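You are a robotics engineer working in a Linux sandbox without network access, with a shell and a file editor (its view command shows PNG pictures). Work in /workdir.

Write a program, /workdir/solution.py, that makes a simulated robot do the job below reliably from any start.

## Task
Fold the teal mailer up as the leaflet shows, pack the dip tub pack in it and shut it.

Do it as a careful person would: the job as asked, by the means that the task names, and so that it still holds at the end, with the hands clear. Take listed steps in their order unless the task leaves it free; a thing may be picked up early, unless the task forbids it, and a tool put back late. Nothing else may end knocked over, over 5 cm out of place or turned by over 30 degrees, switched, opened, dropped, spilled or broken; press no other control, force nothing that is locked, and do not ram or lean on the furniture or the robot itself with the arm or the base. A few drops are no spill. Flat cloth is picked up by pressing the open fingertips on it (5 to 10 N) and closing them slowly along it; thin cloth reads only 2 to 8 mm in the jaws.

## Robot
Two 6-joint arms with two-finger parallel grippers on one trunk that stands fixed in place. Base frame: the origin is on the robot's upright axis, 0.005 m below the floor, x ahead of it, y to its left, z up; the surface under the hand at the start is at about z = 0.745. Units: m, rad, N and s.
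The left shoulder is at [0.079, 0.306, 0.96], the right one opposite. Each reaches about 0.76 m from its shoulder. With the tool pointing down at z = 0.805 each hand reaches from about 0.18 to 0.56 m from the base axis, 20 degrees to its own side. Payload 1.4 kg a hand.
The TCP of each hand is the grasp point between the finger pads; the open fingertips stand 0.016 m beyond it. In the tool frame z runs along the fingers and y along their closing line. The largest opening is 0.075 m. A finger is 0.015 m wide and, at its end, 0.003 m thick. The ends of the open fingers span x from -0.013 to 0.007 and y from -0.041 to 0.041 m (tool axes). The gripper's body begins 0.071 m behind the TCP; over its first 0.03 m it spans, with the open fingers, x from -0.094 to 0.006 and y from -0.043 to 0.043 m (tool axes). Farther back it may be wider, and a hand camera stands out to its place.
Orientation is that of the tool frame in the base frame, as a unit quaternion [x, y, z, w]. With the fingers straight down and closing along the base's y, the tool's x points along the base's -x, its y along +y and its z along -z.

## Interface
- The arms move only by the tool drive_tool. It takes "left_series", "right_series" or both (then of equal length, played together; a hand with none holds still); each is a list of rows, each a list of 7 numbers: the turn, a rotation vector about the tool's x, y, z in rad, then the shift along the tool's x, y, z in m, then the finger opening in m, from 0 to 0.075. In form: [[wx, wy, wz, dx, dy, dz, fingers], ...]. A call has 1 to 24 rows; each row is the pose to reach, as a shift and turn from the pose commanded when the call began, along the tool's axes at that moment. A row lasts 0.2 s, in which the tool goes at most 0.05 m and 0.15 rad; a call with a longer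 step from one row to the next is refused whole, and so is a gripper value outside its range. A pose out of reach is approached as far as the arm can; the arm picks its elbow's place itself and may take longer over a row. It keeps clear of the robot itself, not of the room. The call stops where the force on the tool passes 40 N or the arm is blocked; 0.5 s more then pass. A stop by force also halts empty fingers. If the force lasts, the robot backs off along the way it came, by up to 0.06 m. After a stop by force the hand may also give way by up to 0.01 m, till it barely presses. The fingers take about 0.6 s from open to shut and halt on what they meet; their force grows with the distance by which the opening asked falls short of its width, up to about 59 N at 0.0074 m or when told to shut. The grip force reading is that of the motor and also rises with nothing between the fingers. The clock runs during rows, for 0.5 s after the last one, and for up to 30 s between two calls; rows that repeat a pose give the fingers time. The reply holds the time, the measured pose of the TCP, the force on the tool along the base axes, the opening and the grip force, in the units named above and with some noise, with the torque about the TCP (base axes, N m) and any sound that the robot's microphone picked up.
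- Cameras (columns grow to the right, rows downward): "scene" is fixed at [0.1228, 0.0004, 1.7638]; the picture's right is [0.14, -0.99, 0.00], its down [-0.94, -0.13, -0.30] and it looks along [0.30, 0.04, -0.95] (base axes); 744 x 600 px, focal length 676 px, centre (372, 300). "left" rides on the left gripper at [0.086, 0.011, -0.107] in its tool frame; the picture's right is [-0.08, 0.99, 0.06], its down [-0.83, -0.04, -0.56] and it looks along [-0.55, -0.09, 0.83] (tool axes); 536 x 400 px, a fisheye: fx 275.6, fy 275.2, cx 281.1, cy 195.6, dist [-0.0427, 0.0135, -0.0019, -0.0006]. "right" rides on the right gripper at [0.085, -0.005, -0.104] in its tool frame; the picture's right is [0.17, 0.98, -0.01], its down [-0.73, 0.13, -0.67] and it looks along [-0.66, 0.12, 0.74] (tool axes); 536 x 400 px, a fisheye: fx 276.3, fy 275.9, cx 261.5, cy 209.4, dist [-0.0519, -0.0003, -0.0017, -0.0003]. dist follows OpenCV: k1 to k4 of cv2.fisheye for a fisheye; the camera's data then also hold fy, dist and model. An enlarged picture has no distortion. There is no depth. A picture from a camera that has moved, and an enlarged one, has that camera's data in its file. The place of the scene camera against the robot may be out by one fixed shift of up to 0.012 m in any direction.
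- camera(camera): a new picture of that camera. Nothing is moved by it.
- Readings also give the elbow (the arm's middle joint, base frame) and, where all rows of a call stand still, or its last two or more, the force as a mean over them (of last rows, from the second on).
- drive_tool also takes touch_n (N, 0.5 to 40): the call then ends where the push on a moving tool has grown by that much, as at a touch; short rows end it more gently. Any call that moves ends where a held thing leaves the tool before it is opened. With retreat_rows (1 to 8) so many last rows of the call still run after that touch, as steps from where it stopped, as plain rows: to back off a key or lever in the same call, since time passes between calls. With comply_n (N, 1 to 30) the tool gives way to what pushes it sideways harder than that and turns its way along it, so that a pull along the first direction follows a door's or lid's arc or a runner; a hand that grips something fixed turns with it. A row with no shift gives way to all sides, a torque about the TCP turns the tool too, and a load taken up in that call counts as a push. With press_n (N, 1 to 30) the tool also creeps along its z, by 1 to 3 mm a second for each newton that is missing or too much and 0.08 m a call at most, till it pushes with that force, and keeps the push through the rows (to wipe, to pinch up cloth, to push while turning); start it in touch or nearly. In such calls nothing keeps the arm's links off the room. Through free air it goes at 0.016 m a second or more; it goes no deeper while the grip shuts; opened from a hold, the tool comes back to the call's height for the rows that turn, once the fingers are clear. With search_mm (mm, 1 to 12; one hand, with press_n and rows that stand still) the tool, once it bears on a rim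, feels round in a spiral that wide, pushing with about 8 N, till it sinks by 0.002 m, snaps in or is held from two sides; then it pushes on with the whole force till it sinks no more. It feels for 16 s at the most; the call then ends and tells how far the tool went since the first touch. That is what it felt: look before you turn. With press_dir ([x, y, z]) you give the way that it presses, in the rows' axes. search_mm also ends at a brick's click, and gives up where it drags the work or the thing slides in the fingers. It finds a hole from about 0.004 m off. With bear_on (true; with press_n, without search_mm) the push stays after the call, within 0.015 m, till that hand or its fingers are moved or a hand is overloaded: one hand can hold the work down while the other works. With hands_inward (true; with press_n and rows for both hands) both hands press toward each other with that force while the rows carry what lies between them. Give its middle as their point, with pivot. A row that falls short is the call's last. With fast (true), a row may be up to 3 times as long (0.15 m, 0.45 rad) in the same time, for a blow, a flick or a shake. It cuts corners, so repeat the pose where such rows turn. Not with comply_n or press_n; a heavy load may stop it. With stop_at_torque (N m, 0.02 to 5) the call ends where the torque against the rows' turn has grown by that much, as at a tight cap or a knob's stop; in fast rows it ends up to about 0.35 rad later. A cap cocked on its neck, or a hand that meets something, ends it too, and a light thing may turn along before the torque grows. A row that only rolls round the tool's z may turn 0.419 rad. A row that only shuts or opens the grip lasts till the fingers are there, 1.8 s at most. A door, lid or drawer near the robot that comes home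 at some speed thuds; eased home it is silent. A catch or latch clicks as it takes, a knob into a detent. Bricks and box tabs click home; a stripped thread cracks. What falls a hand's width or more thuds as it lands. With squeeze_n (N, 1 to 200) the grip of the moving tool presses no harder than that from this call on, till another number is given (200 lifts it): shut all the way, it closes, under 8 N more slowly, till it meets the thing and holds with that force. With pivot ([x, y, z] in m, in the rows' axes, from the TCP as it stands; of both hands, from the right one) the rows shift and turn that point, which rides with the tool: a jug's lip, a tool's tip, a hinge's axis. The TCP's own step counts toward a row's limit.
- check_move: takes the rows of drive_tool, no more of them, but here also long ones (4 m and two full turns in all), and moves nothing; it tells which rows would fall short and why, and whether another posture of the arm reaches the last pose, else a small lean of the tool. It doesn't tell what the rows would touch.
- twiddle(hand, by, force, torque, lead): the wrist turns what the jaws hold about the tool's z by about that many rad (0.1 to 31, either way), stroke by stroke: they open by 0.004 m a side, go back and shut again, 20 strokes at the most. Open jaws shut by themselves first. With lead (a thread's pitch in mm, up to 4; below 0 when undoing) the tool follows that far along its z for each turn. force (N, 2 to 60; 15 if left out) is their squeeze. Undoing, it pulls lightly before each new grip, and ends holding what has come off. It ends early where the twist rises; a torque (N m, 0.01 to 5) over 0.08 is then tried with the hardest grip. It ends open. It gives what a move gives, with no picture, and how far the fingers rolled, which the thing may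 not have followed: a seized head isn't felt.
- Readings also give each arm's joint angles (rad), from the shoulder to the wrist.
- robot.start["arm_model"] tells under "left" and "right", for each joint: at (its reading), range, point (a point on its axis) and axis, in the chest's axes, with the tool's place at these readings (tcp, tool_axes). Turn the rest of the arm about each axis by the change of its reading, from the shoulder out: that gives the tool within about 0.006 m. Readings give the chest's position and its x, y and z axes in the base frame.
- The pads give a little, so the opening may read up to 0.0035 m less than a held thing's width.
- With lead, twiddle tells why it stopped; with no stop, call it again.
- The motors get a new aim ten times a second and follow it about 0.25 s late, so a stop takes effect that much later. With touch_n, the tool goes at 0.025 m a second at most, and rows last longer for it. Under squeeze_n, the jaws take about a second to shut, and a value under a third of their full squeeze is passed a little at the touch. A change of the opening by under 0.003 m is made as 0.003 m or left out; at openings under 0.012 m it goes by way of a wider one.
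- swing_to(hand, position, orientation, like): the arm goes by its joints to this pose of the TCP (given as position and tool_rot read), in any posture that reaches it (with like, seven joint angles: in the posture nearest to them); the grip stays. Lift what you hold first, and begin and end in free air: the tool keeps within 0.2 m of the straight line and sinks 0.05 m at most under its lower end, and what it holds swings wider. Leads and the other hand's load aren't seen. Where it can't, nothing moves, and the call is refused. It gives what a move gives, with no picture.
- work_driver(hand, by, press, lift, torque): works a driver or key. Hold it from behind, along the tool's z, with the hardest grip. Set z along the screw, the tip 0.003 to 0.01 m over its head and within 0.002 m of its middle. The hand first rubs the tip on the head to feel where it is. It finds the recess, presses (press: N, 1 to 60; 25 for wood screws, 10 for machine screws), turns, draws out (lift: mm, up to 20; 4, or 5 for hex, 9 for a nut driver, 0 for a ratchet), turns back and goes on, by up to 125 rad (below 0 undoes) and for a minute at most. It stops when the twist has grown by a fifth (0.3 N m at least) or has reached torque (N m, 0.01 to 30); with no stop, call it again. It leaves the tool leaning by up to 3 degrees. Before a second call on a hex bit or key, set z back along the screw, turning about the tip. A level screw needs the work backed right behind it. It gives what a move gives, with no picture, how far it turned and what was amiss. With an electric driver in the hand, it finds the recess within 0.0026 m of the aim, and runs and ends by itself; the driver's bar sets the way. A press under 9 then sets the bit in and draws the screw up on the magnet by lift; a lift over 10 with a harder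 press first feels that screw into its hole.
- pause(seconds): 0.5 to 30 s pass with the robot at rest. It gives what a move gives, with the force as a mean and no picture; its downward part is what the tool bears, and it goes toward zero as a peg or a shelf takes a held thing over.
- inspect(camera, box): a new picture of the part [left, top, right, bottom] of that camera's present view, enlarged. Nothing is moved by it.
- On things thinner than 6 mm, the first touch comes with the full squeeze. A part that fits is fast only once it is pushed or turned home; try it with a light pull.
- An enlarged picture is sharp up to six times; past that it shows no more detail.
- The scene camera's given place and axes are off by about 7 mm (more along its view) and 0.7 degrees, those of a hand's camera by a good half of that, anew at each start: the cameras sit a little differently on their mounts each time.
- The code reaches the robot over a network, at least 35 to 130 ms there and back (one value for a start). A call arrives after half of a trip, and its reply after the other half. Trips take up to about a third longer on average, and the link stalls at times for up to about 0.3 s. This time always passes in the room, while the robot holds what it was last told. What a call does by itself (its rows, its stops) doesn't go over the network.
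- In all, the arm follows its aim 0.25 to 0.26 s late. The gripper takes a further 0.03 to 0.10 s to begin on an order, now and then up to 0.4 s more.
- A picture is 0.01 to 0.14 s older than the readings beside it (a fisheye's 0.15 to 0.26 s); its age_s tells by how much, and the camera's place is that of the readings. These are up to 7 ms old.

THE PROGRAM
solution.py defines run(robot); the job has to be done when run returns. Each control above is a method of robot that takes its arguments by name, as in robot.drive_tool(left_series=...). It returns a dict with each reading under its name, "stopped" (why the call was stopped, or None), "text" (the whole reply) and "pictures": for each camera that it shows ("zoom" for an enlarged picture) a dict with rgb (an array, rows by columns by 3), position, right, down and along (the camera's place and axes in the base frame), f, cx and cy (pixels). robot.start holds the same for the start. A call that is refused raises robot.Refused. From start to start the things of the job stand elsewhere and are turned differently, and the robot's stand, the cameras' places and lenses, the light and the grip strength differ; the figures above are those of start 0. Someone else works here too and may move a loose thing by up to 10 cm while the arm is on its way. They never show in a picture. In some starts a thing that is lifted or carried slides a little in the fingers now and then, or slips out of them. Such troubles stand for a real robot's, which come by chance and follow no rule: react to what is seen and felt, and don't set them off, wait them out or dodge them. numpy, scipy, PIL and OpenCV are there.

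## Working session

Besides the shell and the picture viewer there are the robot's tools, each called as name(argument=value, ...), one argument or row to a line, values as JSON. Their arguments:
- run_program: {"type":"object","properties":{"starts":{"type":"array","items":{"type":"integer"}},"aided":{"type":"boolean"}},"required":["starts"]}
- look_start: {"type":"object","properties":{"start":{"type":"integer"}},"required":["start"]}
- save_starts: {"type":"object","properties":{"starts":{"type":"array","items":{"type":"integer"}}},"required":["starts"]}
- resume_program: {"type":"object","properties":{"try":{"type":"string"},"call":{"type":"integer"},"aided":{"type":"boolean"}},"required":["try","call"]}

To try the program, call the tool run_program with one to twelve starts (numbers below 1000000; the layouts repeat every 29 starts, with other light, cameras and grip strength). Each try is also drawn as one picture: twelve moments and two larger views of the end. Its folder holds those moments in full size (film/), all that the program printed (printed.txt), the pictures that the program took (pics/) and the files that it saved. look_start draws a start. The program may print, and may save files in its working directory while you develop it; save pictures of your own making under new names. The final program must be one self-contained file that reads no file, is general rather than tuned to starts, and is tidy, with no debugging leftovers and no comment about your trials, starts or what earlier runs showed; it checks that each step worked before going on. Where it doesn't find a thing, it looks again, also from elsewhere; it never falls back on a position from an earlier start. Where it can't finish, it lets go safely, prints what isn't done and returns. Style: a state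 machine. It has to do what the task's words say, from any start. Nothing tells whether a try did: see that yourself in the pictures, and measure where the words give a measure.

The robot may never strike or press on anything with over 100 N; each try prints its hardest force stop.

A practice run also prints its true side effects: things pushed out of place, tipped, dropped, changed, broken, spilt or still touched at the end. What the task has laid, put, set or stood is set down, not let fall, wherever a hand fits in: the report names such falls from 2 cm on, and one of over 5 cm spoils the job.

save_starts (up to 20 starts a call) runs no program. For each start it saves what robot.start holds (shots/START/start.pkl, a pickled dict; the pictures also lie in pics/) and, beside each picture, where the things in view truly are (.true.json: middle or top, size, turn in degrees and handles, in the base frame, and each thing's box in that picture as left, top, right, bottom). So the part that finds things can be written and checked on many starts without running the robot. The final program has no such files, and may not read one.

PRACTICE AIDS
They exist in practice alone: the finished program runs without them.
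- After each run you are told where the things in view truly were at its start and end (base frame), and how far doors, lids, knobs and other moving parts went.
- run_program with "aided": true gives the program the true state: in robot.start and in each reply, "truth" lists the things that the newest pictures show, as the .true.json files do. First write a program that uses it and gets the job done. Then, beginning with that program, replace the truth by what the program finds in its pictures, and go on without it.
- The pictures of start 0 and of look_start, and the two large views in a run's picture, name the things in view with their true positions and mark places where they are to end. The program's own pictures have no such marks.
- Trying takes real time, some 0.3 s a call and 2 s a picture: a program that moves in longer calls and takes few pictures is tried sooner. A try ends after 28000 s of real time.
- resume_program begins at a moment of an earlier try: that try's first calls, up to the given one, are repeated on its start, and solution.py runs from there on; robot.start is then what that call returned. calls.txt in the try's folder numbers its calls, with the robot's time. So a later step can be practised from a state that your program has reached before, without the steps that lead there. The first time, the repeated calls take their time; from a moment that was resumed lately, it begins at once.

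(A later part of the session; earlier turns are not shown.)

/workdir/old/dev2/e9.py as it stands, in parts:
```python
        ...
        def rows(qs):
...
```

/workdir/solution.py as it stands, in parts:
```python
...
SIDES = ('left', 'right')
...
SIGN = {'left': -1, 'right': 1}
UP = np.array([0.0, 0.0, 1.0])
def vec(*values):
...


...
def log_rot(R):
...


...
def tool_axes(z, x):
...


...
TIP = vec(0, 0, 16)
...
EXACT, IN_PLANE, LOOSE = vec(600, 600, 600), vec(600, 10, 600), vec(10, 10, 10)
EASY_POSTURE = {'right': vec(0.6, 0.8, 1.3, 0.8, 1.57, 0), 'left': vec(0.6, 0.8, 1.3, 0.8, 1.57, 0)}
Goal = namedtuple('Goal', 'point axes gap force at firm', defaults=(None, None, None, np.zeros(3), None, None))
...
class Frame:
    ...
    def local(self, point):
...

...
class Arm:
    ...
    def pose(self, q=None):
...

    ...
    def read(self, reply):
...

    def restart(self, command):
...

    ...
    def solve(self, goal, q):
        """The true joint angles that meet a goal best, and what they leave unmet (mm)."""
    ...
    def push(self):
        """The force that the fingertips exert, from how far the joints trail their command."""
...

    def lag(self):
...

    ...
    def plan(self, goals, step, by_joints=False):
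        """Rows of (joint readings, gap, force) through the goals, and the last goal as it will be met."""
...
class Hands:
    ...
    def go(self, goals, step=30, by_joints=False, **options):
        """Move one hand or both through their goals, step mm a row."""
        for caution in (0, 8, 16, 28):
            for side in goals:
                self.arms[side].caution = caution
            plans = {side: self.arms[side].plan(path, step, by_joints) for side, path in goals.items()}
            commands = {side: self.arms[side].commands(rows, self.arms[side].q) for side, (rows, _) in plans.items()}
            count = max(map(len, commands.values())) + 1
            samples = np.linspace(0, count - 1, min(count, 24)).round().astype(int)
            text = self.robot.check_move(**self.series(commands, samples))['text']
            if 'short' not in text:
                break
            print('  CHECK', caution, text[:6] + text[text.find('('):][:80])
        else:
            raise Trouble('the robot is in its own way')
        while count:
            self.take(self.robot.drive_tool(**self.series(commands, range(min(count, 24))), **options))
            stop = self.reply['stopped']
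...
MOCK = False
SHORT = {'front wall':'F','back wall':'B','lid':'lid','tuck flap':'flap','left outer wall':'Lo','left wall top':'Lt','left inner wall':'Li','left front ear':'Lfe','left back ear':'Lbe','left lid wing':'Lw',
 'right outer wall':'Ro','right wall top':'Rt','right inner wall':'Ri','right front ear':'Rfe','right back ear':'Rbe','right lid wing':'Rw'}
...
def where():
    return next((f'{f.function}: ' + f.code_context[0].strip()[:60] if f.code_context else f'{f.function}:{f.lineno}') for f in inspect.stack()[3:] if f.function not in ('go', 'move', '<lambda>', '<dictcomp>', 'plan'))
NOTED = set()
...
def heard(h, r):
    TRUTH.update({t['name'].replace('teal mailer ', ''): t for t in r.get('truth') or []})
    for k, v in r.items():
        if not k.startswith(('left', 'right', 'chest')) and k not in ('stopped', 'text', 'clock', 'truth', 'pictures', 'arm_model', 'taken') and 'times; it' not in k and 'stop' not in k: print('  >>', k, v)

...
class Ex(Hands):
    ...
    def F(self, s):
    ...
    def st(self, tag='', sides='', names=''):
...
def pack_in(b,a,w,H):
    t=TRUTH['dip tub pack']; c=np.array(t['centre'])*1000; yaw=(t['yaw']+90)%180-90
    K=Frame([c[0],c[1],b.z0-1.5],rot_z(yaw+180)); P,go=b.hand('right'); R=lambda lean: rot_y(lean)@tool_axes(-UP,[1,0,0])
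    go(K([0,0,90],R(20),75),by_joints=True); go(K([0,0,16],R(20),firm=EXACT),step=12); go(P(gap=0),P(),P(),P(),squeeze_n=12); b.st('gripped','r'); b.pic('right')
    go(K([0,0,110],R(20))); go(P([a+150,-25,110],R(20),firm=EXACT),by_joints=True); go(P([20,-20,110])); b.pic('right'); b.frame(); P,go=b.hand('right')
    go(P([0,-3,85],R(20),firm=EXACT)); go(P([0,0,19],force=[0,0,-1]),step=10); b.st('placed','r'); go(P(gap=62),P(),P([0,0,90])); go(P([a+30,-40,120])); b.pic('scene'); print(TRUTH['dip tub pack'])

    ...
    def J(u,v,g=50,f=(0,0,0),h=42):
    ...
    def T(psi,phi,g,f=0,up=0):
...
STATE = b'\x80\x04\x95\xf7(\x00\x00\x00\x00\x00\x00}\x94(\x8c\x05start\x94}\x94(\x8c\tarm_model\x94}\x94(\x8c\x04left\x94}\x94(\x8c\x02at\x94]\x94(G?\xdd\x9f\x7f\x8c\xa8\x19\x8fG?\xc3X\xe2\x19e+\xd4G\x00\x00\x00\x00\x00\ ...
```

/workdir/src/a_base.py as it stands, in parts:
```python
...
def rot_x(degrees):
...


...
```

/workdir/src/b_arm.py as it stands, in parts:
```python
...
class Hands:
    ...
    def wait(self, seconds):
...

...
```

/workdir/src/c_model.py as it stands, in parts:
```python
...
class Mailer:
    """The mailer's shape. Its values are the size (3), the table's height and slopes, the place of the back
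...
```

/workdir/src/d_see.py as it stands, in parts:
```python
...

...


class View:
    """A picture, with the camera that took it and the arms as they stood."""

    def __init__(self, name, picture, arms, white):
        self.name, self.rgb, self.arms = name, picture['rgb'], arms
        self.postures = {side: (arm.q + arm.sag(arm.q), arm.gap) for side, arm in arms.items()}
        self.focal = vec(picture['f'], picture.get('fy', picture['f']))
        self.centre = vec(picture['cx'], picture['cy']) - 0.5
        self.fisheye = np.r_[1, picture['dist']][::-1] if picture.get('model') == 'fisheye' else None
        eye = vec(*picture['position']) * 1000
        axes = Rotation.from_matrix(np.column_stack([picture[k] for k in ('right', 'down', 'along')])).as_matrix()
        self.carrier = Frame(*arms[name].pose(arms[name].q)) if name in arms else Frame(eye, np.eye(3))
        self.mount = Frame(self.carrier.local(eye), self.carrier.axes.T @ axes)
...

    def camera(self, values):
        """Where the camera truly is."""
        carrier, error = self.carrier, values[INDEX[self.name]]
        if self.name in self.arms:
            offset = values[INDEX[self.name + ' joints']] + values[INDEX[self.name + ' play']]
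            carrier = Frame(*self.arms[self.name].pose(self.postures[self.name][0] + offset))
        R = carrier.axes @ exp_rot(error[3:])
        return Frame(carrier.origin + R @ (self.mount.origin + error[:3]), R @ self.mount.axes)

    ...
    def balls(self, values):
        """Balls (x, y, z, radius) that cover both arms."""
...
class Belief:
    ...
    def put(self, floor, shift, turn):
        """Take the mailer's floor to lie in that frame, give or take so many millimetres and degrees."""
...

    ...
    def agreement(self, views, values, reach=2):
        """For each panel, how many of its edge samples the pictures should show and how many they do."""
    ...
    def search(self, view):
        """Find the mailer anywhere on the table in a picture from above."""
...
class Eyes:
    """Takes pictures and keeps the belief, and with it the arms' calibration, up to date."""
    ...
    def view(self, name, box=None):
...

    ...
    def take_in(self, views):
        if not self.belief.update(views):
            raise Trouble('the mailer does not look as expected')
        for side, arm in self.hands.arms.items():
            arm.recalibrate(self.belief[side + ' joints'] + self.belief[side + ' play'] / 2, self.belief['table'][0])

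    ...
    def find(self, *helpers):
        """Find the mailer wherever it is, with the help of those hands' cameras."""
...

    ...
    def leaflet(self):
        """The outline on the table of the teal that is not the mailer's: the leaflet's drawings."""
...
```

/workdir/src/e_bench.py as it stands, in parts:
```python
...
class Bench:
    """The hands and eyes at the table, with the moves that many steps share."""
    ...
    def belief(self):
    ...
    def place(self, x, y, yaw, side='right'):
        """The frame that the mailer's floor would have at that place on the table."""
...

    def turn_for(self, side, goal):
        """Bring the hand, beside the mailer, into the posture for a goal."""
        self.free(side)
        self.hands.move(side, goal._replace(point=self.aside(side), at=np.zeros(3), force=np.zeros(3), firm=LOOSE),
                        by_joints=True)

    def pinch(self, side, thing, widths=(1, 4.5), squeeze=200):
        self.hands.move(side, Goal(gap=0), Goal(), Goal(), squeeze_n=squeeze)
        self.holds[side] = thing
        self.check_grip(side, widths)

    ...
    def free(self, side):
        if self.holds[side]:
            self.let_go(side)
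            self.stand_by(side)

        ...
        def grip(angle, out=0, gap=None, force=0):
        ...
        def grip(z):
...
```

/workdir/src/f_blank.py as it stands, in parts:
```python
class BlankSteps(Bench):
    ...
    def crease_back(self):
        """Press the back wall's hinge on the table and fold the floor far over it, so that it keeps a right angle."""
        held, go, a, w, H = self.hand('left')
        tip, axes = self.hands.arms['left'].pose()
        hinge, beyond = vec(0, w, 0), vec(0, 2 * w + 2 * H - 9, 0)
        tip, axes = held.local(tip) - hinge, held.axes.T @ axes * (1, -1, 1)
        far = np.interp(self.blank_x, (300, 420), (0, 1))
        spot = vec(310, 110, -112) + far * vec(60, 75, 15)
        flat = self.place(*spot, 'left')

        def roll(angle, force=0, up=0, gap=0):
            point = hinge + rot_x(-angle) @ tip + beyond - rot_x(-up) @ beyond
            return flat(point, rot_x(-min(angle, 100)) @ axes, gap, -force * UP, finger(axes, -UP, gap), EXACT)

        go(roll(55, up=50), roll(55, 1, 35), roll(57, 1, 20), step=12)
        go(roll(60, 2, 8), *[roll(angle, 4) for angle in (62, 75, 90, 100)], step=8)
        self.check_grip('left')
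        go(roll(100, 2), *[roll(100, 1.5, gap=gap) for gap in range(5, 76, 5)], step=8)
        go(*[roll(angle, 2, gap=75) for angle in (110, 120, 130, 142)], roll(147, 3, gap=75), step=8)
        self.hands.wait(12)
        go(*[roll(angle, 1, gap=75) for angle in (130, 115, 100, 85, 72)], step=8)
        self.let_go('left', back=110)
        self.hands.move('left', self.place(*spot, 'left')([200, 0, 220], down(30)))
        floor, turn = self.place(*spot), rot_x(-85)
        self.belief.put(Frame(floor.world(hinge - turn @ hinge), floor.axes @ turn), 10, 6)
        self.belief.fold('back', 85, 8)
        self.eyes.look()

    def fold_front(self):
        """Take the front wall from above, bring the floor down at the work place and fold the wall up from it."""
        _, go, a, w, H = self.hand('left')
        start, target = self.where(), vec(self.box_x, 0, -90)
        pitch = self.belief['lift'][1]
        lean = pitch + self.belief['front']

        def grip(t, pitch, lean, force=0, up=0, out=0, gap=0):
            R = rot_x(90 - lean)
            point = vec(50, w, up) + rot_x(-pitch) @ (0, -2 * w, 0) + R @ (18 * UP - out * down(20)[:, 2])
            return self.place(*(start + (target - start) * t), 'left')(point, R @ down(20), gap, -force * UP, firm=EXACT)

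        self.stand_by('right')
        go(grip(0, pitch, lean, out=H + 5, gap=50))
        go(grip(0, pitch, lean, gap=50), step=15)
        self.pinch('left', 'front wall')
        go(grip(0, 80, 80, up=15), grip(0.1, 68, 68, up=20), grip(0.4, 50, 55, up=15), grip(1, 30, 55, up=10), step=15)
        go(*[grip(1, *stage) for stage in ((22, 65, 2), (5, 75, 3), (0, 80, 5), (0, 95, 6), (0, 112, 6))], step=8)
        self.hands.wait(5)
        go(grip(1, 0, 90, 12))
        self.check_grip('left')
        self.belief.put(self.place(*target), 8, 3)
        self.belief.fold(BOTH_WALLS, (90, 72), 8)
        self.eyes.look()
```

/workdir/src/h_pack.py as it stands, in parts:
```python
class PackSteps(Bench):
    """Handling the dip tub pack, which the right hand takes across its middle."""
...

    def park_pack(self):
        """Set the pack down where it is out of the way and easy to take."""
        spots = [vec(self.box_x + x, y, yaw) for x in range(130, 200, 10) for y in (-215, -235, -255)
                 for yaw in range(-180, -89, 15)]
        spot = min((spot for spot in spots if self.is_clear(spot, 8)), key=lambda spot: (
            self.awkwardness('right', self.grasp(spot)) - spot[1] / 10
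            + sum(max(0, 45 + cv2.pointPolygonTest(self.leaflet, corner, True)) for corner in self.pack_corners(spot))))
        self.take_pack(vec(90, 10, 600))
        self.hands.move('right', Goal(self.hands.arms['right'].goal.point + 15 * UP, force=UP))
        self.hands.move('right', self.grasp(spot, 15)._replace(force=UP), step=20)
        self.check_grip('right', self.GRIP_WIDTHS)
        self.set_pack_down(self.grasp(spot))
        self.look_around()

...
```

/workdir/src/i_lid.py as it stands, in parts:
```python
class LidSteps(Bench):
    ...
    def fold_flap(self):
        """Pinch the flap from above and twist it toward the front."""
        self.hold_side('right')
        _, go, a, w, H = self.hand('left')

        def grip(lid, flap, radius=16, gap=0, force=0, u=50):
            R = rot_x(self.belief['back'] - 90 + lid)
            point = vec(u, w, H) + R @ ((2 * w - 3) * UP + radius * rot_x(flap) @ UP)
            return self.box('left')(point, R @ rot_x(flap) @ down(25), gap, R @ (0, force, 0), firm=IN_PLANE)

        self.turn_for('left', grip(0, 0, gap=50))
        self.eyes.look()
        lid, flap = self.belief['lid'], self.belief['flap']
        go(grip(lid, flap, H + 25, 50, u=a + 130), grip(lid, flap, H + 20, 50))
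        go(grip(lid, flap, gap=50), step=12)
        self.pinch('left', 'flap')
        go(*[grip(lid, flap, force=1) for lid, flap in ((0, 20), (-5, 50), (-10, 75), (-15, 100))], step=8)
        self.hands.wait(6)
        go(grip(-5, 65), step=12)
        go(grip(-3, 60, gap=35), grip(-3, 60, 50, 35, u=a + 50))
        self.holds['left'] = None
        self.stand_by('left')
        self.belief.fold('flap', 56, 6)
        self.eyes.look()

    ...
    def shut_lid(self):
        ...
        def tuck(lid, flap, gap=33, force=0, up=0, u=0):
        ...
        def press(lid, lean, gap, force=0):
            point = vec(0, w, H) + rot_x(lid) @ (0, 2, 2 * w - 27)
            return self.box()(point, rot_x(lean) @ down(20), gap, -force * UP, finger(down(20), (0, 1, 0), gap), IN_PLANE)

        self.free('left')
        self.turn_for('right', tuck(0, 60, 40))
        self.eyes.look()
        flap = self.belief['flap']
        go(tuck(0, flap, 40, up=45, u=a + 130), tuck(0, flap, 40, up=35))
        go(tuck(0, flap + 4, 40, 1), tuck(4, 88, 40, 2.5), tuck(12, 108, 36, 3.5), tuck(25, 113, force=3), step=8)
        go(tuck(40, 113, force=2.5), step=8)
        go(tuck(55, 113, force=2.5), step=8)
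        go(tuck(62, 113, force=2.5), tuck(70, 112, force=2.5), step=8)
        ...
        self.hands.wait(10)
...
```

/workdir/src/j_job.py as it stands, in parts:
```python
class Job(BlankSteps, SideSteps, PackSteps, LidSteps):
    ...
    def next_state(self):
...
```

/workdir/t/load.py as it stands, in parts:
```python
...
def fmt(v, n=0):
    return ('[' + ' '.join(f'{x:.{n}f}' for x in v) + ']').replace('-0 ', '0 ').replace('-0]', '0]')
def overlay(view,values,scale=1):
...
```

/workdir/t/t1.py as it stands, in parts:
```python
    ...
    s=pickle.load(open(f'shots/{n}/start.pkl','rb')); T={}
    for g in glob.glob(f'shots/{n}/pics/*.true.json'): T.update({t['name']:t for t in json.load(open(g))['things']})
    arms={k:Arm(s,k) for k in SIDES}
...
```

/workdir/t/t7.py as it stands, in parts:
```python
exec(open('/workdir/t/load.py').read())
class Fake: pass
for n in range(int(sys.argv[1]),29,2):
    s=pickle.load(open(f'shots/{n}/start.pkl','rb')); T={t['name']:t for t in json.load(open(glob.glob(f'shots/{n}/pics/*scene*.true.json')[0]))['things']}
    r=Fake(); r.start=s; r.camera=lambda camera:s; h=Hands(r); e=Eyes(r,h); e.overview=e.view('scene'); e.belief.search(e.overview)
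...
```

```bash
cd /workdir && ls src && python3 - <<'E'
p='src/d_see.py'; s=open(p).read()
i=s.index("        red, green, blue = cv2.split"); j=s.index("    def camera(self")
s=s[:i]+"        self.teal, self.red = colours(self.rgb / white)\n\n"+s[j:]
s=s.replace('''class View:''','''def colours(rgb):
    """How teal each pixel is (teal is above zero), and which pixels are red."""
    red, green, blue = cv2.split(cv2.GaussianBlur(np.float32(rgb), (0, 0), 0.7))
    return (green + blue - 2 * red) / (green + blue + 24) - 0.25, (red > 1.45 * green + 10) & (blue > 0.8 * green)


class View:''')
open(p,'w').write(s)
E
cat > src/z_dbg.py <<'E'


import io, pickle, sys, time, traceback, zlib
LONG = dict(zip(PANELS[1:], ['front wall', 'back wall', 'lid', 'tuck flap'] + [f'{s} {p}' for s in SIDES for p in ('front ear', 'back ear', 'outer wall', 'wall top', 'inner wall', 'lid wing')]))
SHORT = dict(zip(PANELS[1:], ['F', 'B', 'lid', 'flap'] + [s + p for s in 'LR' for p in ('fe', 'be', 'o', 't', 'i', 'w')]))
class D: truth = {}; shown = {}; calls = 0; looks = 0; job = None; out = None; clock = 0; fails = 0
class Halt(BaseException): pass
def fmt(v, n=0): return ('[' + ' '.join(f'{x:.{n}f}' for x in v) + ']').replace('-0 ', '0 ').replace('-0]', '0]')
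def log(*a):
    if D.out: print(*a, file=D.out, flush=True)
class Counted:
    def __init__(self, robot):
        self.r, self.start, self.Refused = robot, robot.start, robot.Refused; self.hear(robot.start)
    def hear(self, r):
        D.truth.update({t['name'].replace('teal mailer ', ''): t for t in r.get('truth') or []}); D.clock = r.get('clock', D.clock)
        if r.get('heard'): log('   HEARD', r['heard'])
        if r.get('stopped'): log('   STOP', r['stopped'][:70])
    def __getattr__(self, name):
        def call(**k):
            D.calls += 1; r = getattr(self.r, name)(**k); self.hear(r)
            if name == 'check_move' and 'short' in r['text']: log('   CHECK', r['text'][:6] + r['text'][r['text'].find('('):][:80])
            return r
        return call
class Pk(pickle.Pickler):
    def persistent_id(self, o):
        if isinstance(o, Counted): return 'robot'
        if isinstance(o, type) and o.__module__ == __name__: return o.__name__
def dumps(o):
    f = io.BytesIO(); Pk(f).dump(o); return zlib.compress(f.getvalue(), 1)
def loads(b, robot=None):
    class U(pickle.Unpickler):
        def persistent_load(self, n): return robot if n == 'robot' else globals()[n]
    return U(io.BytesIO(zlib.decompress(b))).load()
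def wrap(cls):
    def deco(f):
        old = getattr(cls, f.__name__); setattr(cls, f.__name__, lambda self, *a, **k: f(self, partial(old, self), *a, **k))
    return deco
@wrap(View)
def __init__(self, old, name, picture, arms, white):
    old(name, picture, arms, white); self.white = white
View.__getstate__ = lambda s: dict(s.__dict__, teal=None, red=None, rgb=cv2.imencode(*D.codec(s.rgb))[1])
def _set(s, d):
    s.__dict__.update(d); s.rgb = cv2.imdecode(s.rgb, 1); s.teal, s.red = colours(s.rgb / s.white)
View.__setstate__ = _set
def caller():
    return next(f'{f.name}:{f.lineno}' for f in traceback.extract_stack()[-2::-1] if f.name not in ('go', 'move', '<lambda>', 'update', 'take_in', 'look', 'find', 'plan', '<dictcomp>'))
def truths():
    m = D.truth.get('teal mailer'); out = ''
    if not m: return ''
    now = np.r_[np.array(m['centre']) * 1000, m['yaw'], m['tilt']]
    if np.abs(now - D.shown.get('m', 0)).max() > 1.5: D.shown['m'] = now; out += 'm' + fmt(now) + ' '
    for h, n in LONG.items():
        if n in D.truth and abs(D.truth[n]['now'] - D.shown.get(n, 0)) > 1.9: D.shown[n] = D.truth[n]['now']; out += f"{SHORT[h]}={D.shown[n]:.0f} "
    return out
@wrap(Hands)
def go(self, old, goals, *a, **k):
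    try: old(goals, *a, **k)
    finally:
        out = ''
        for s in goals:
            arm = self.arms[s]; F = D.job.place(*D.job.where(), s); tip, R = arm.pose()
            out += f"{s[0]}{fmt(F.local(tip + R @ arm.goal.at))} e{fmt(-arm.lag() @ F.axes)} F{fmt(arm.push() @ F.axes)} " + (f'g{arm.gap:.1f} ' if arm.gap > .3 else '')
            D.moves.append((caller(), s, arm.q, arm.command, arm.way, arm.goal.force))
        log(' ', caller(), out + truths())
@wrap(Belief)
def update(self, old, views):
    D.looks += 1; t = time.time()
    if D.out: D.codec = lambda im: ('.png', im); open(f'look_{D.looks}.bin', 'wb').write(dumps((self, views, D.truth, caller())))
    ok = old(views); c = self.agreement(views, self.values).sum(1); m = D.truth.get('teal mailer'); out = ''
    if m: out = 'd' + fmt(Mailer(self.values).origins[0] - np.array(m['centre']) * 1000) + f" dyaw{self['place'][2] - m['yaw']:.0f} "
    if np.abs(self['lift']).max() > 1: out += 'lift' + fmt(self['lift']) + ' '
    for h, n in LONG.items():
        true = D.truth.get(n, {}).get('now')
        if true is None: out += f'{SHORT[h]}:{self[h]:.0f} ' * bool(abs(self[h]) > 4 and self.slop[h] > 1)
        elif abs(true - self[h]) > 3.5 or h in BOTH_WALLS and true > 5: out += f'{SHORT[h]}:{self[h]:.0f}/{true:.0f} '
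    log(f'  LOOK{D.looks}', caller(), 'ok' if ok else 'BAD', f'{c[1]:.0f}/{c[0]:.0f}', fmt(self['place']), out, f'{time.time() - t:.0f}s')
    return ok
@wrap(Eyes)
def pack(self, old, view):
    p = old(view); t = D.truth.get('dip tub pack')
    log('  PACK', view.name, p is not None and fmt(p), t and fmt([*np.array(t['centre']) * 1000, t['yaw'], t['tilt']])); return p
@wrap(Job)
def step(self, old, state):
    name = '_'.join(state); D.codec = lambda im: ('.png', im * 0)
    open(f'mark_{D.calls}.bin', 'wb').write(dumps((self, D.truth, D.calls, D.looks)))
    log(f'STATE {name} call {D.calls} t={D.clock:.0f} real={time.time() - D.t0:.0f}')
    if any(name.startswith(s) for s in HALT): raise Halt(name)
    lost = self.lost; old(state)
    if self.lost:
        D.fails += 1; log('FAILED', name)
        if D.fails > FAILS: raise Halt('failed ' + name)
_print = print
def print(*a, **k):
    _print(*a, **k)
    if not k: log('PRINT', *a)
def run(robot):
    D.out, D.moves, D.t0 = open('log.txt', 'w'), [], time.time(); robot = Counted(robot)
    if STATE:
        D.job, truth, D.calls, D.looks = loads(STATE, robot); D.truth = {**truth, **D.truth}
    else: D.job = Job(robot)
    try: D.job.run()
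    except Halt as e: print('HALT', e)
    except Exception: print(traceback.format_exc()[-500:])
    pickle.dump(D.moves, open('moves.pkl', 'wb')); D.out.close()
E
cat > mk.py <<'E'
"""mk.py final | mk.py [halt=a,b] [fails=n] [state=runs/x/mark_n.bin]"""
import glob,sys,ast,time
o=dict(a.split('=') for a in sys.argv[1:] if '=' in a); final='final' in sys.argv
s='\n\n\n'.join(open(f).read().strip('\n') for f in sorted(glob.glob('/workdir/src/*.py')) if not(final and 'z_dbg' in f))+'\n'
if not final: s+=f"HALT = {[h for h in o.get('halt','').split(',') if h]}\nFAILS = {o.get('fails',0)}\nSTATE = {repr(open(o['state'],'rb').read()) if 'state' in o else None}\n"
ast.parse(s); open('/workdir/solution.py','w').write(s); print(time.strftime('%H:%M'),s.count('\n'),'lines')
E
cat > t/dry.py <<'E'
"""kinematic dry run: dry.py start..."""
exec(open('/workdir/t/load.py').read())
import traceback
class Fake: Refused=KeyError
def caller(): return next(f'{f.name}:{f.lineno}' for f in traceback.extract_stack()[-2::-1] if f.name not in ('go','move','<lambda>','plan','<dictcomp>','say','turn_for','stand_by','free','let_go'))
def say(kind,side,value,text=''):
    k=(caller(),kind,side[0])
    if value>SAID.get(k,(-1e9,))[0]: SAID[k]=(value,text)
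def go(self,goals,step=30,by_joints=False,**o):
    paths={}
    for s,p in goals.items():
        a=self.arms[s]; qs=[a.q]
        for g in p:
            try: rows,a.goal=a.plan([g],step,by_joints)
            except Trouble as e:
                g2=Goal(*[old if new is None else new for old,new in zip(a.goal,g._replace(firm=LOOSE) if g.axes is not None and g.firm is None else g)]); q,u=a.solve(g2,EASY_POSTURE if by_joints else a.q)
                say('UNMET',s,u,fmt(q,1)); a.goal=g2._replace(axes=a.pose(q)[1]); rows=[(q,g2.gap,g2.force)]
            a.row=rows[-1]; a.q=rows[-1][0]; qs+=[r[0] for r in rows]
            if g.axes is not None:
                d=np.degrees(log_rot(g.axes.T@a.goal.axes))
                if np.linalg.norm(d)>DEV and not by_joints: say('dev',s,np.linalg.norm(d),fmt(d))
        j=np.abs(np.diff(qs,axis=0)).max()
        if j>.45: say('jump',s,j*100)
        a.gap=a.goal.gap+2*(a.goal.gap==0 and (J.holds[s] not in (None,'ears','floor') or caller().startswith('pinch:'))); paths[s]=qs
    for i in range(0,max(map(len,paths.values()))+1,2):
        v=Fake(); v.name='scene'; v.arms=self.arms; v.postures={s:(paths[s][min(i,len(paths[s])-1)] if s in paths else a.q,a.gap) for s,a in self.arms.items()}
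        L,R=np.split(View.balls(v,J.belief.values),2); d=(np.linalg.norm(L[:,None,:3]-R[:,:3],axis=2)-L[:,3:]-R[:,3]).min()
        if d<5: say('ARMS','both',-d)
Hands.go=go; Hands.wait=lambda s,t:None
def park(self,s):
    a=self.arms[s]; a.q=a.solve(Goal(vec(200,-500*SIGN[s],980),tool_axes(-UP,[-.6,SIGN[s],0]),at=-TIP,firm=EXACT),vec(0,.3,1.6,1,1.57,0))[0]; a.restart(a.q)
Hands.park=park; Bench.require=lambda *a:None
for f in ('look','find','calibrate'): setattr(Eyes,f,lambda *a:None)
Eyes.pack=lambda s,v: W.pack.copy()
old=PackSteps.set_pack_down
def spd(self,goal):
    old(self,goal); y=goal.axes[:,1]; W.pack=vec(*goal.point[:2],np.degrees(np.arctan2(y[1],y[0]))+90)
PackSteps.set_pack_down=spd
DEV=float(sys.argv[1])
for n in map(int,sys.argv[2:]):
    s=pickle.load(open(f'shots/{n}/start.pkl','rb')); T={t['name']:t for f in sorted(glob.glob(f'shots/{n}/pics/*.true.json')) for t in json.load(open(f))['things']}
    r=Fake(); r.start=s; r.camera=lambda camera:s; J=Job(r); e=J.eyes; W=Fake(); SAID={}
    e.overview=e.view('scene'); e.belief.search(e.overview); e.take_in([e.overview]); lf=e.leaflet(); e.leaflet=lambda:lf; e.view=lambda *a:None
    m=T['teal mailer']; J.belief.values[6:8]+=np.array(m['centre'][:2])*1000-J.where()[:2]-(5,0); J.belief.values[3]=m['centre'][2]*1000-4
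    for a in J.hands.arms.values(): a.table=J.belief.values[3]
    t=T['dip tub pack']; W.pack=vec(t['centre'][0]*1000-5,t['centre'][1]*1000,t['yaw']); head=f"{n} {fmt(J.where())} pack{fmt(W.pack)}"
    while (st:=J.next_state()) and J.tries[st]<2:
        J.tries[st]+=1; getattr(J,st[0])(*st[1:])
        if st[0]=='align': J.belief.put(J.place(J.blank_x,70,-92),1,1)
        if st[0]=='park_pack': head+='>'+fmt(W.pack)
    print(head,f'x{J.blank_x:.0f}/{J.box_x:.0f}',st or '')
    for k,(v,text) in SAID.items(): print('   ',*k,f'{v:.0f}',text)
E
time python3 t/dry.py 15 1
```

```text
a_base.py
b_arm.py
c_model.py
d_see.py
e_bench.py
f_blank.py
g_sides.py
h_pack.py
i_lid.py
j_job.py
1 [299 76 -94] pack[599 -197 151]>[555 -215 180] x300/375 
real	0m6.006s
user	0m6.388s
sys	0m0.188s
```

```bash
cd /workdir && export OMP_NUM_THREADS=1; python3 t/dry.py 15 0 2 3 4 5 6 7 8 9 10 11 12 13 14 > /tmp/o1 2>&1 & cd /workdir; python3 t/dry.py 15 15 16 17 18 19 20 21 22 23 24 25 26 27 28 > /tmp/o2 2>&1; wait; cat /tmp/o1 /tmp/o2 | head -150
```

```text
0 [326 260 -92] pack[425 19 107]>[555 -215 180] x326/375 
    crease_back:151 UNMET l 11 [0.7 -0.2 2.4 0.3 1.6 -1.3]
    crease_back:155 UNMET l 8 [0.5 1.2 0.6 1.5 1.4 -1.4]
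    fold_front:181 UNMET l 18 [0.7 -0.2 2.6 0.0 1.5 -1.2]
    fold_front:181 jump l 50 
    fold_flap:19 UNMET l 19 [0.0 0.4 1.2 1.5 1.0 -1.5]
    fold_flap:19 jump l 82 
    fold_flap:25 dev l 18 [0 18 0]
2 [427 155 -77] pack[459 -153 -166]>[600 -215 195] x420/420 
    crease_back:155 UNMET l 18 [0.3 1.3 0.5 1.5 1.4 -1.4]
    fold_flap:19 UNMET l 23 [0.0 0.6 1.0 1.5 1.0 -1.5]
    fold_flap:19 jump l 83 
3 [472 74 -62] pack[669 -263 -84]>[600 -215 195] x420/420 
    take_pack:46 dev r 20 [-18 -9 0]
    park_pack:64 jump r 81 
    crease_back:155 UNMET l 32 [0.3 1.3 0.5 1.5 1.4 -1.4]
    crease_back:157 UNMET l 15 [0.3 1.2 0.6 1.5 1.4 -1.4]
    fold_flap:19 UNMET l 40 [-0.0 0.6 1.0 1.5 0.9 -1.6]
    fold_flap:19 jump l 86 
    shut_lid:74 UNMET r 7 [0.0 0.6 1.1 1.5 1.0 -1.5]
    shut_lid:74 jump r 79 
4 [307 120 -111] pack[362 -157 137]>[565 -215 195] x307/375 
    fold_front:181 UNMET l 10 [0.7 -0.2 2.7 -0.0 1.5 -1.2]
    fold_front:181 jump l 51 
5 [395 217 -83] pack[478 -127 15]>[585 -215 195] x395/395 
    crease_back:155 UNMET l 20 [0.3 1.2 0.5 1.5 1.4 -1.4]
    crease_back:157 UNMET l 7 [0.3 1.1 0.7 1.5 1.4 -1.4]
    fold_front:181 UNMET l 11 [0.5 -0.2 2.6 0.0 1.5 -1.2]
    fold_front:181 jump l 50 
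    fold_flap:19 UNMET l 29 [0.0 0.5 1.1 1.5 1.0 -1.5]
    fold_flap:19 jump l 82 
6 [298 27 -128] pack[318 -253 135]>[505 -255 270] x299/375 
    crease_back:151 UNMET l 7 [0.7 -0.2 2.3 0.4 1.6 -1.3]
    fold_front:181 UNMET l 16 [0.7 -0.2 2.7 0.0 1.5 -1.2]
    fold_front:181 jump l 50 
7 [427 291 -92] pack[456 -124 -47]>[600 -215 195] x420/420 
    crease_back:155 UNMET l 21 [0.3 1.3 0.5 1.5 1.4 -1.4]
    crease_back:157 UNMET l 6 [0.3 1.2 0.7 1.5 1.4 -1.4]
    fold_flap:19 UNMET l 34 [-0.0 0.6 1.0 1.5 0.9 -1.5]
    fold_flap:19 jump l 83 
8 [456 311 -122] pack[659 -42 66]>[600 -215 195] x420/420 
    take_pack:46 dev r 29 [0 -29 0]
    fold_flap:19 UNMET l 19 [0.0 0.6 1.1 1.5 1.0 -1.5]
    fold_flap:19 jump l 76 
9 [467 154 -111] pack[407 -168 -23]>[600 -215 195] x420/420 
    crease_back:155 UNMET l 30 [0.3 1.3 0.5 1.5 1.4 -1.4]
    crease_back:157 UNMET l 15 [0.3 1.2 0.6 1.5 1.4 -1.4]
    fold_flap:19 UNMET l 43 [-0.0 0.6 1.0 1.5 0.9 -1.6]
    fold_flap:19 jump l 84 
    shut_lid:74 UNMET r 11 [0.0 0.6 1.1 1.5 1.0 -1.5]
    shut_lid:74 jump r 77 
10 [321 118 -134] pack[481 -241 -45]>[565 -215 195] x321/375 
11 [264 107 -88] pack[358 -185 174]>[565 -215 195] x300/375 
    crease_back:151 UNMET l 10 [0.7 -0.2 2.3 0.4 1.6 -1.3]
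    fold_flap:19 UNMET l 9 [0.0 0.4 1.2 1.5 1.0 -1.5]
    fold_flap:19 jump l 83 
    fold_flap:25 dev l 15 [0 15 0]
12 [460 180 -93] pack[574 -75 39]>[600 -215 195] x420/420 
    crease_back:155 UNMET l 14 [0.3 1.3 0.5 1.5 1.4 -1.4]
    fold_flap:19 UNMET l 22 [0.0 0.6 1.0 1.5 0.9 -1.5]
    fold_flap:19 jump l 81 
13 [273 224 -87] pack[379 -180 -25]>[555 -215 180] x300/375 
    crease_back:151 UNMET l 9 [0.7 -0.2 2.3 0.4 1.6 -1.3]
    fold_front:181 UNMET l 16 [0.7 -0.2 2.7 0.0 1.5 -1.2]
    fold_front:181 jump l 50 
    fold_flap:19 UNMET l 11 [0.0 0.4 1.2 1.5 1.0 -1.5]
    fold_flap:19 jump l 83 
    fold_flap:25 dev l 16 [0 16 0]
14 [406 212 -101] pack[475 -90 27]>[586 -215 195] x406/406 
    crease_back:155 UNMET l 14 [0.3 1.3 0.5 1.5 1.4 -1.4]
    fold_flap:19 UNMET l 28 [0.0 0.5 1.1 1.5 1.0 -1.5]
    fold_flap:19 jump l 82 
15 [409 236 -84] pack[461 -148 -6]>[589 -215 195] x407/409 
    fold_flap:19 UNMET l 18 [0.0 0.5 1.1 1.5 1.0 -1.5]
    fold_flap:19 jump l 80 
16 [344 105 -84] pack[301 -215 -145]>[565 -215 195] x344/375 
    crease_back:155 UNMET l 9 [0.4 1.3 0.5 1.5 1.4 -1.4]
    fold_front:181 UNMET l 10 [0.6 -0.2 2.7 -0.0 1.5 -1.2]
    fold_front:181 jump l 52 
17 [342 68 -120] pack[456 -249 102]>[565 -215 195] x342/375 
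    crease_back:151 UNMET l 6 [0.6 -0.2 2.3 0.4 1.6 -1.3]
    fold_front:181 UNMET l 9 [0.6 -0.2 2.7 -0.0 1.5 -1.2]
    fold_front:181 jump l 51 
    fold_flap:25 dev l 17 [0 17 0]
18 [302 122 -99] pack[383 -218 -179]>[555 -215 180] x302/375 
    crease_back:151 UNMET l 9 [0.7 -0.2 2.3 0.4 1.6 -1.3]
    fold_front:181 UNMET l 17 [0.7 -0.2 2.7 0.0 1.5 -1.2]
    fold_front:181 jump l 50 
    fold_flap:19 UNMET l 10 [0.0 0.4 1.2 1.5 1.0 -1.5]
    fold_flap:19 jump l 81 
    fold_flap:25 dev l 16 [0 16 0]
19 [263 188 -94] pack[364 -80 14]>[555 -215 180] x300/375 
    crease_back:151 UNMET l 9 [0.7 -0.2 2.3 0.4 1.6 -1.3]
    fold_front:181 UNMET l 16 [0.7 -0.2 2.7 0.0 1.5 -1.2]
    fold_front:181 jump l 50 
    fold_flap:19 UNMET l 12 [0.0 0.4 1.2 1.5 1.1 -1.5]
    fold_flap:19 jump l 79 
    fold_flap:25 dev l 19 [0 19 0]
20 [465 197 -97] pack[661 -25 73]>[600 -215 195] x420/420 
    take_pack:46 dev r 37 [1 -37 0]
    crease_back:155 UNMET l 20 [0.3 1.3 0.5 1.5 1.4 -1.4]
    fold_flap:19 UNMET l 27 [0.0 0.6 1.0 1.5 0.9 -1.5]
    fold_flap:19 jump l 83 
21 [444 167 -114] pack[443 -139 -4]>[600 -215 195] x420/420 
    crease_back:155 UNMET l 43 [0.3 1.3 0.4 1.5 1.4 -1.4]
    crease_back:157 UNMET l 25 [0.3 1.2 0.6 1.5 1.4 -1.4]
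    fold_flap:19 UNMET l 41 [-0.0 0.6 1.0 1.5 0.9 -1.6]
    fold_flap:19 dev l 16 [-3 -16 0]
    fold_flap:19 jump l 87 
    shut_lid:74 UNMET r 12 [0.0 0.6 1.1 1.5 1.0 -1.5]
    shut_lid:74 jump r 81 
22 [337 318 -140] pack[325 29 -80]>[565 -215 195] x309/375 
    align:49 dev r 22 [-22 2 0]
    align:51 dev r 23 [-23 0 -2]
    align:52 dev r 22 [-22 0 -1]
    fold_front:181 UNMET l 11 [0.7 -0.2 2.7 -0.0 1.5 -1.2]
    fold_front:181 jump l 51 
    fold_flap:24 ARMS b -5 
23 [350 74 -90] pack[331 -248 127]>[545 -255 270] x346/375 
    fold_flap:22 ARMS b -5 
    fold_flap:24 ARMS b -5 
24 [435 63 -103] pack[383 -281 33]>[600 -215 195] x420/420 
    crease_back:155 UNMET l 29 [0.3 1.3 0.5 1.5 1.4 -1.4]
    crease_back:157 UNMET l 12 [0.3 1.2 0.6 1.5 1.4 -1.4]
    fold_flap:19 UNMET l 35 [-0.0 0.6 1.0 1.5 1.0 -1.5]
    fold_flap:19 jump l 86 
    shut_lid:74 UNMET r 7 [0.0 0.6 1.1 1.5 1.0 -1.5]
    shut_lid:74 jump r 80 
25 [331 212 -97] pack[366 -57 -155]>[565 -215 195] x331/375 
    fold_flap:22 ARMS b -4 
    fold_flap:24 ARMS b -4 
26 [373 218 -91] pack[515 -86 -66]>[555 -215 180] x373/375 
    fold_front:181 UNMET l 15 [0.6 -0.2 2.7 0.0 1.5 -1.2]
    fold_front:181 jump l 50 
    fold_flap:19 UNMET l 9 [0.0 0.4 1.2 1.5 1.0 -1.5]
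    fold_flap:19 jump l 79 
    fold_flap:25 dev l 17 [0 17 0]
27 [397 172 -79] pack[422 -145 -92]>[587 -215 195] x397/397 
28 [445 156 -103] pack[523 -228 104]>[600 -215 195] x420/420 
    crease_back:155 UNMET l 10 [0.3 1.3 0.5 1.5 1.4 -1.4]
    fold_flap:19 UNMET l 19 [0.0 0.6 1.0 1.5 1.0 -1.5]
    fold_flap:19 jump l 81 
```

```bash
cd /workdir && cat > ed.py <<'E'
def rep(f,*pairs):
    import glob
    p=glob.glob(f'/workdir/src/{f}_*.py')[0]; s=open(p).read()
    for a,b in zip(pairs[::2],pairs[1::2]):
        assert s.count(a)==1,(s.count(a),a); s=s.replace(a,b)
    open(p,'w').write(s)
def cut(f,a,b,new):
    import glob
    p=glob.glob(f'/workdir/src/{f}_*.py')[0]; s=open(p).read(); assert s.count(a)==1,(s.count(a),a)
    i=s.index(a); j=s.index(b,i) if b else len(s); open(p,'w').write(s[:i]+new+s[j:])
E
cat > t/dryall.sh <<'E'
cd /workdir; export OMP_NUM_THREADS=1; python3 t/dry.py ${1:-20} $(seq 0 14) > /tmp/o1 2>&1 &
python3 t/dry.py ${1:-20} $(seq 15 28) > /tmp/o2 2>&1; wait; cat /tmp/o1 /tmp/o2 | awk '/^[0-9]/{h=$1; if ($NF ~ /\)/) print; next}{print h,$0}' | sort -k2,3 -s | head -${2:-40}
E
python3 - <<'E'
from ed import *
rep('f',"spot = vec(310, 110, -112) + far * vec(60, 75, 15)","spot = vec(310, 80, -114) + far * vec(55, 85, 14)",
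"            return flat(point, rot_x(-min(angle, 100)) @ axes,","            lean = np.interp(angle, (55, 100, 115, 145), (55, 100, 100, 84))\n            return flat(point, rot_x(-lean) @ axes,",
"""        start, target = self.where(), vec(self.box_x, 0, -90)
""","""        start, target = self.where(), vec(self.box_x, 0, -90)
        near = vec(min(self.box_x, self.blank_x + 35), -15, -90)
""","def grip(t, pitch,","def grip(place, pitch,","self.place(*(start + (target - start) * t), 'left')(point, R @","self.place(*place, 'left')(point, R @",
"grip(0, pitch, lean, out","grip(start, pitch, lean, out","grip(0, pitch, lean, gap","grip(start, pitch, lean, gap")
cut('f',"        go(grip(0, 80, 80","        self.check_grip","""        go(grip(start, 80, 80, up=18), grip(near - (30, 0, 0), 72, 72, up=22), grip(near, 55, 55), step=15)
        go(*[grip(near, *stage) for stage in ((40, 58, 1), (22, 65, 2), (5, 75, 2))], grip(target, 0, 80, 1), step=8)
        go(grip(target, 0, 95, 6), grip(target, 0, 112, 6), step=8)
        self.hands.wait(5)
        go(grip(target, 0, 90, 12))
""")
rep('i',"""        go(grip(lid, flap, H + 25, 50, u=a + 130), grip(lid, flap, H + 20, 50))
""","""        go(grip(lid, flap, 25, 50, u=a + 130)._replace(firm=LOOSE), grip(lid, flap, 30, 50, u=a + 15))
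""","go(tuck(0, flap, 40, up=45, u=a + 130), tuck(0, flap, 40, up=35))","go(tuck(0, flap, 40, up=30, u=a + 130)._replace(firm=LOOSE), tuck(0, flap, 40, up=30))")
E
sh t/dryall.sh
```

```text
22     align:49 dev r 22 [-22 2 0]
22     align:51 dev r 23 [-23 0 -2]
22     align:52 dev r 22 [-22 0 -1]
21     crease_back:158 UNMET l 8 [0.3 1.1 0.7 1.5 1.4 -1.4]
23     fold_flap:22 ARMS b -5 
25     fold_flap:22 ARMS b -4 
22     fold_flap:24 ARMS b -5 
23     fold_flap:24 ARMS b -5 
25     fold_flap:24 ARMS b -4 
3     park_pack:64 jump r 81 
8     take_pack:46 dev r 29 [0 -29 0]
20     take_pack:46 dev r 37 [1 -37 0]
```

```bash
cd /workdir && python3 - <<'E'
from ed import *
rep('f',"(55, 100, 115, 145), (55, 100, 100, 84)","(55, 100, 145), (55, 100, 84)")
E
python3 mk.py
```

```text
14:34 1596 lines
```

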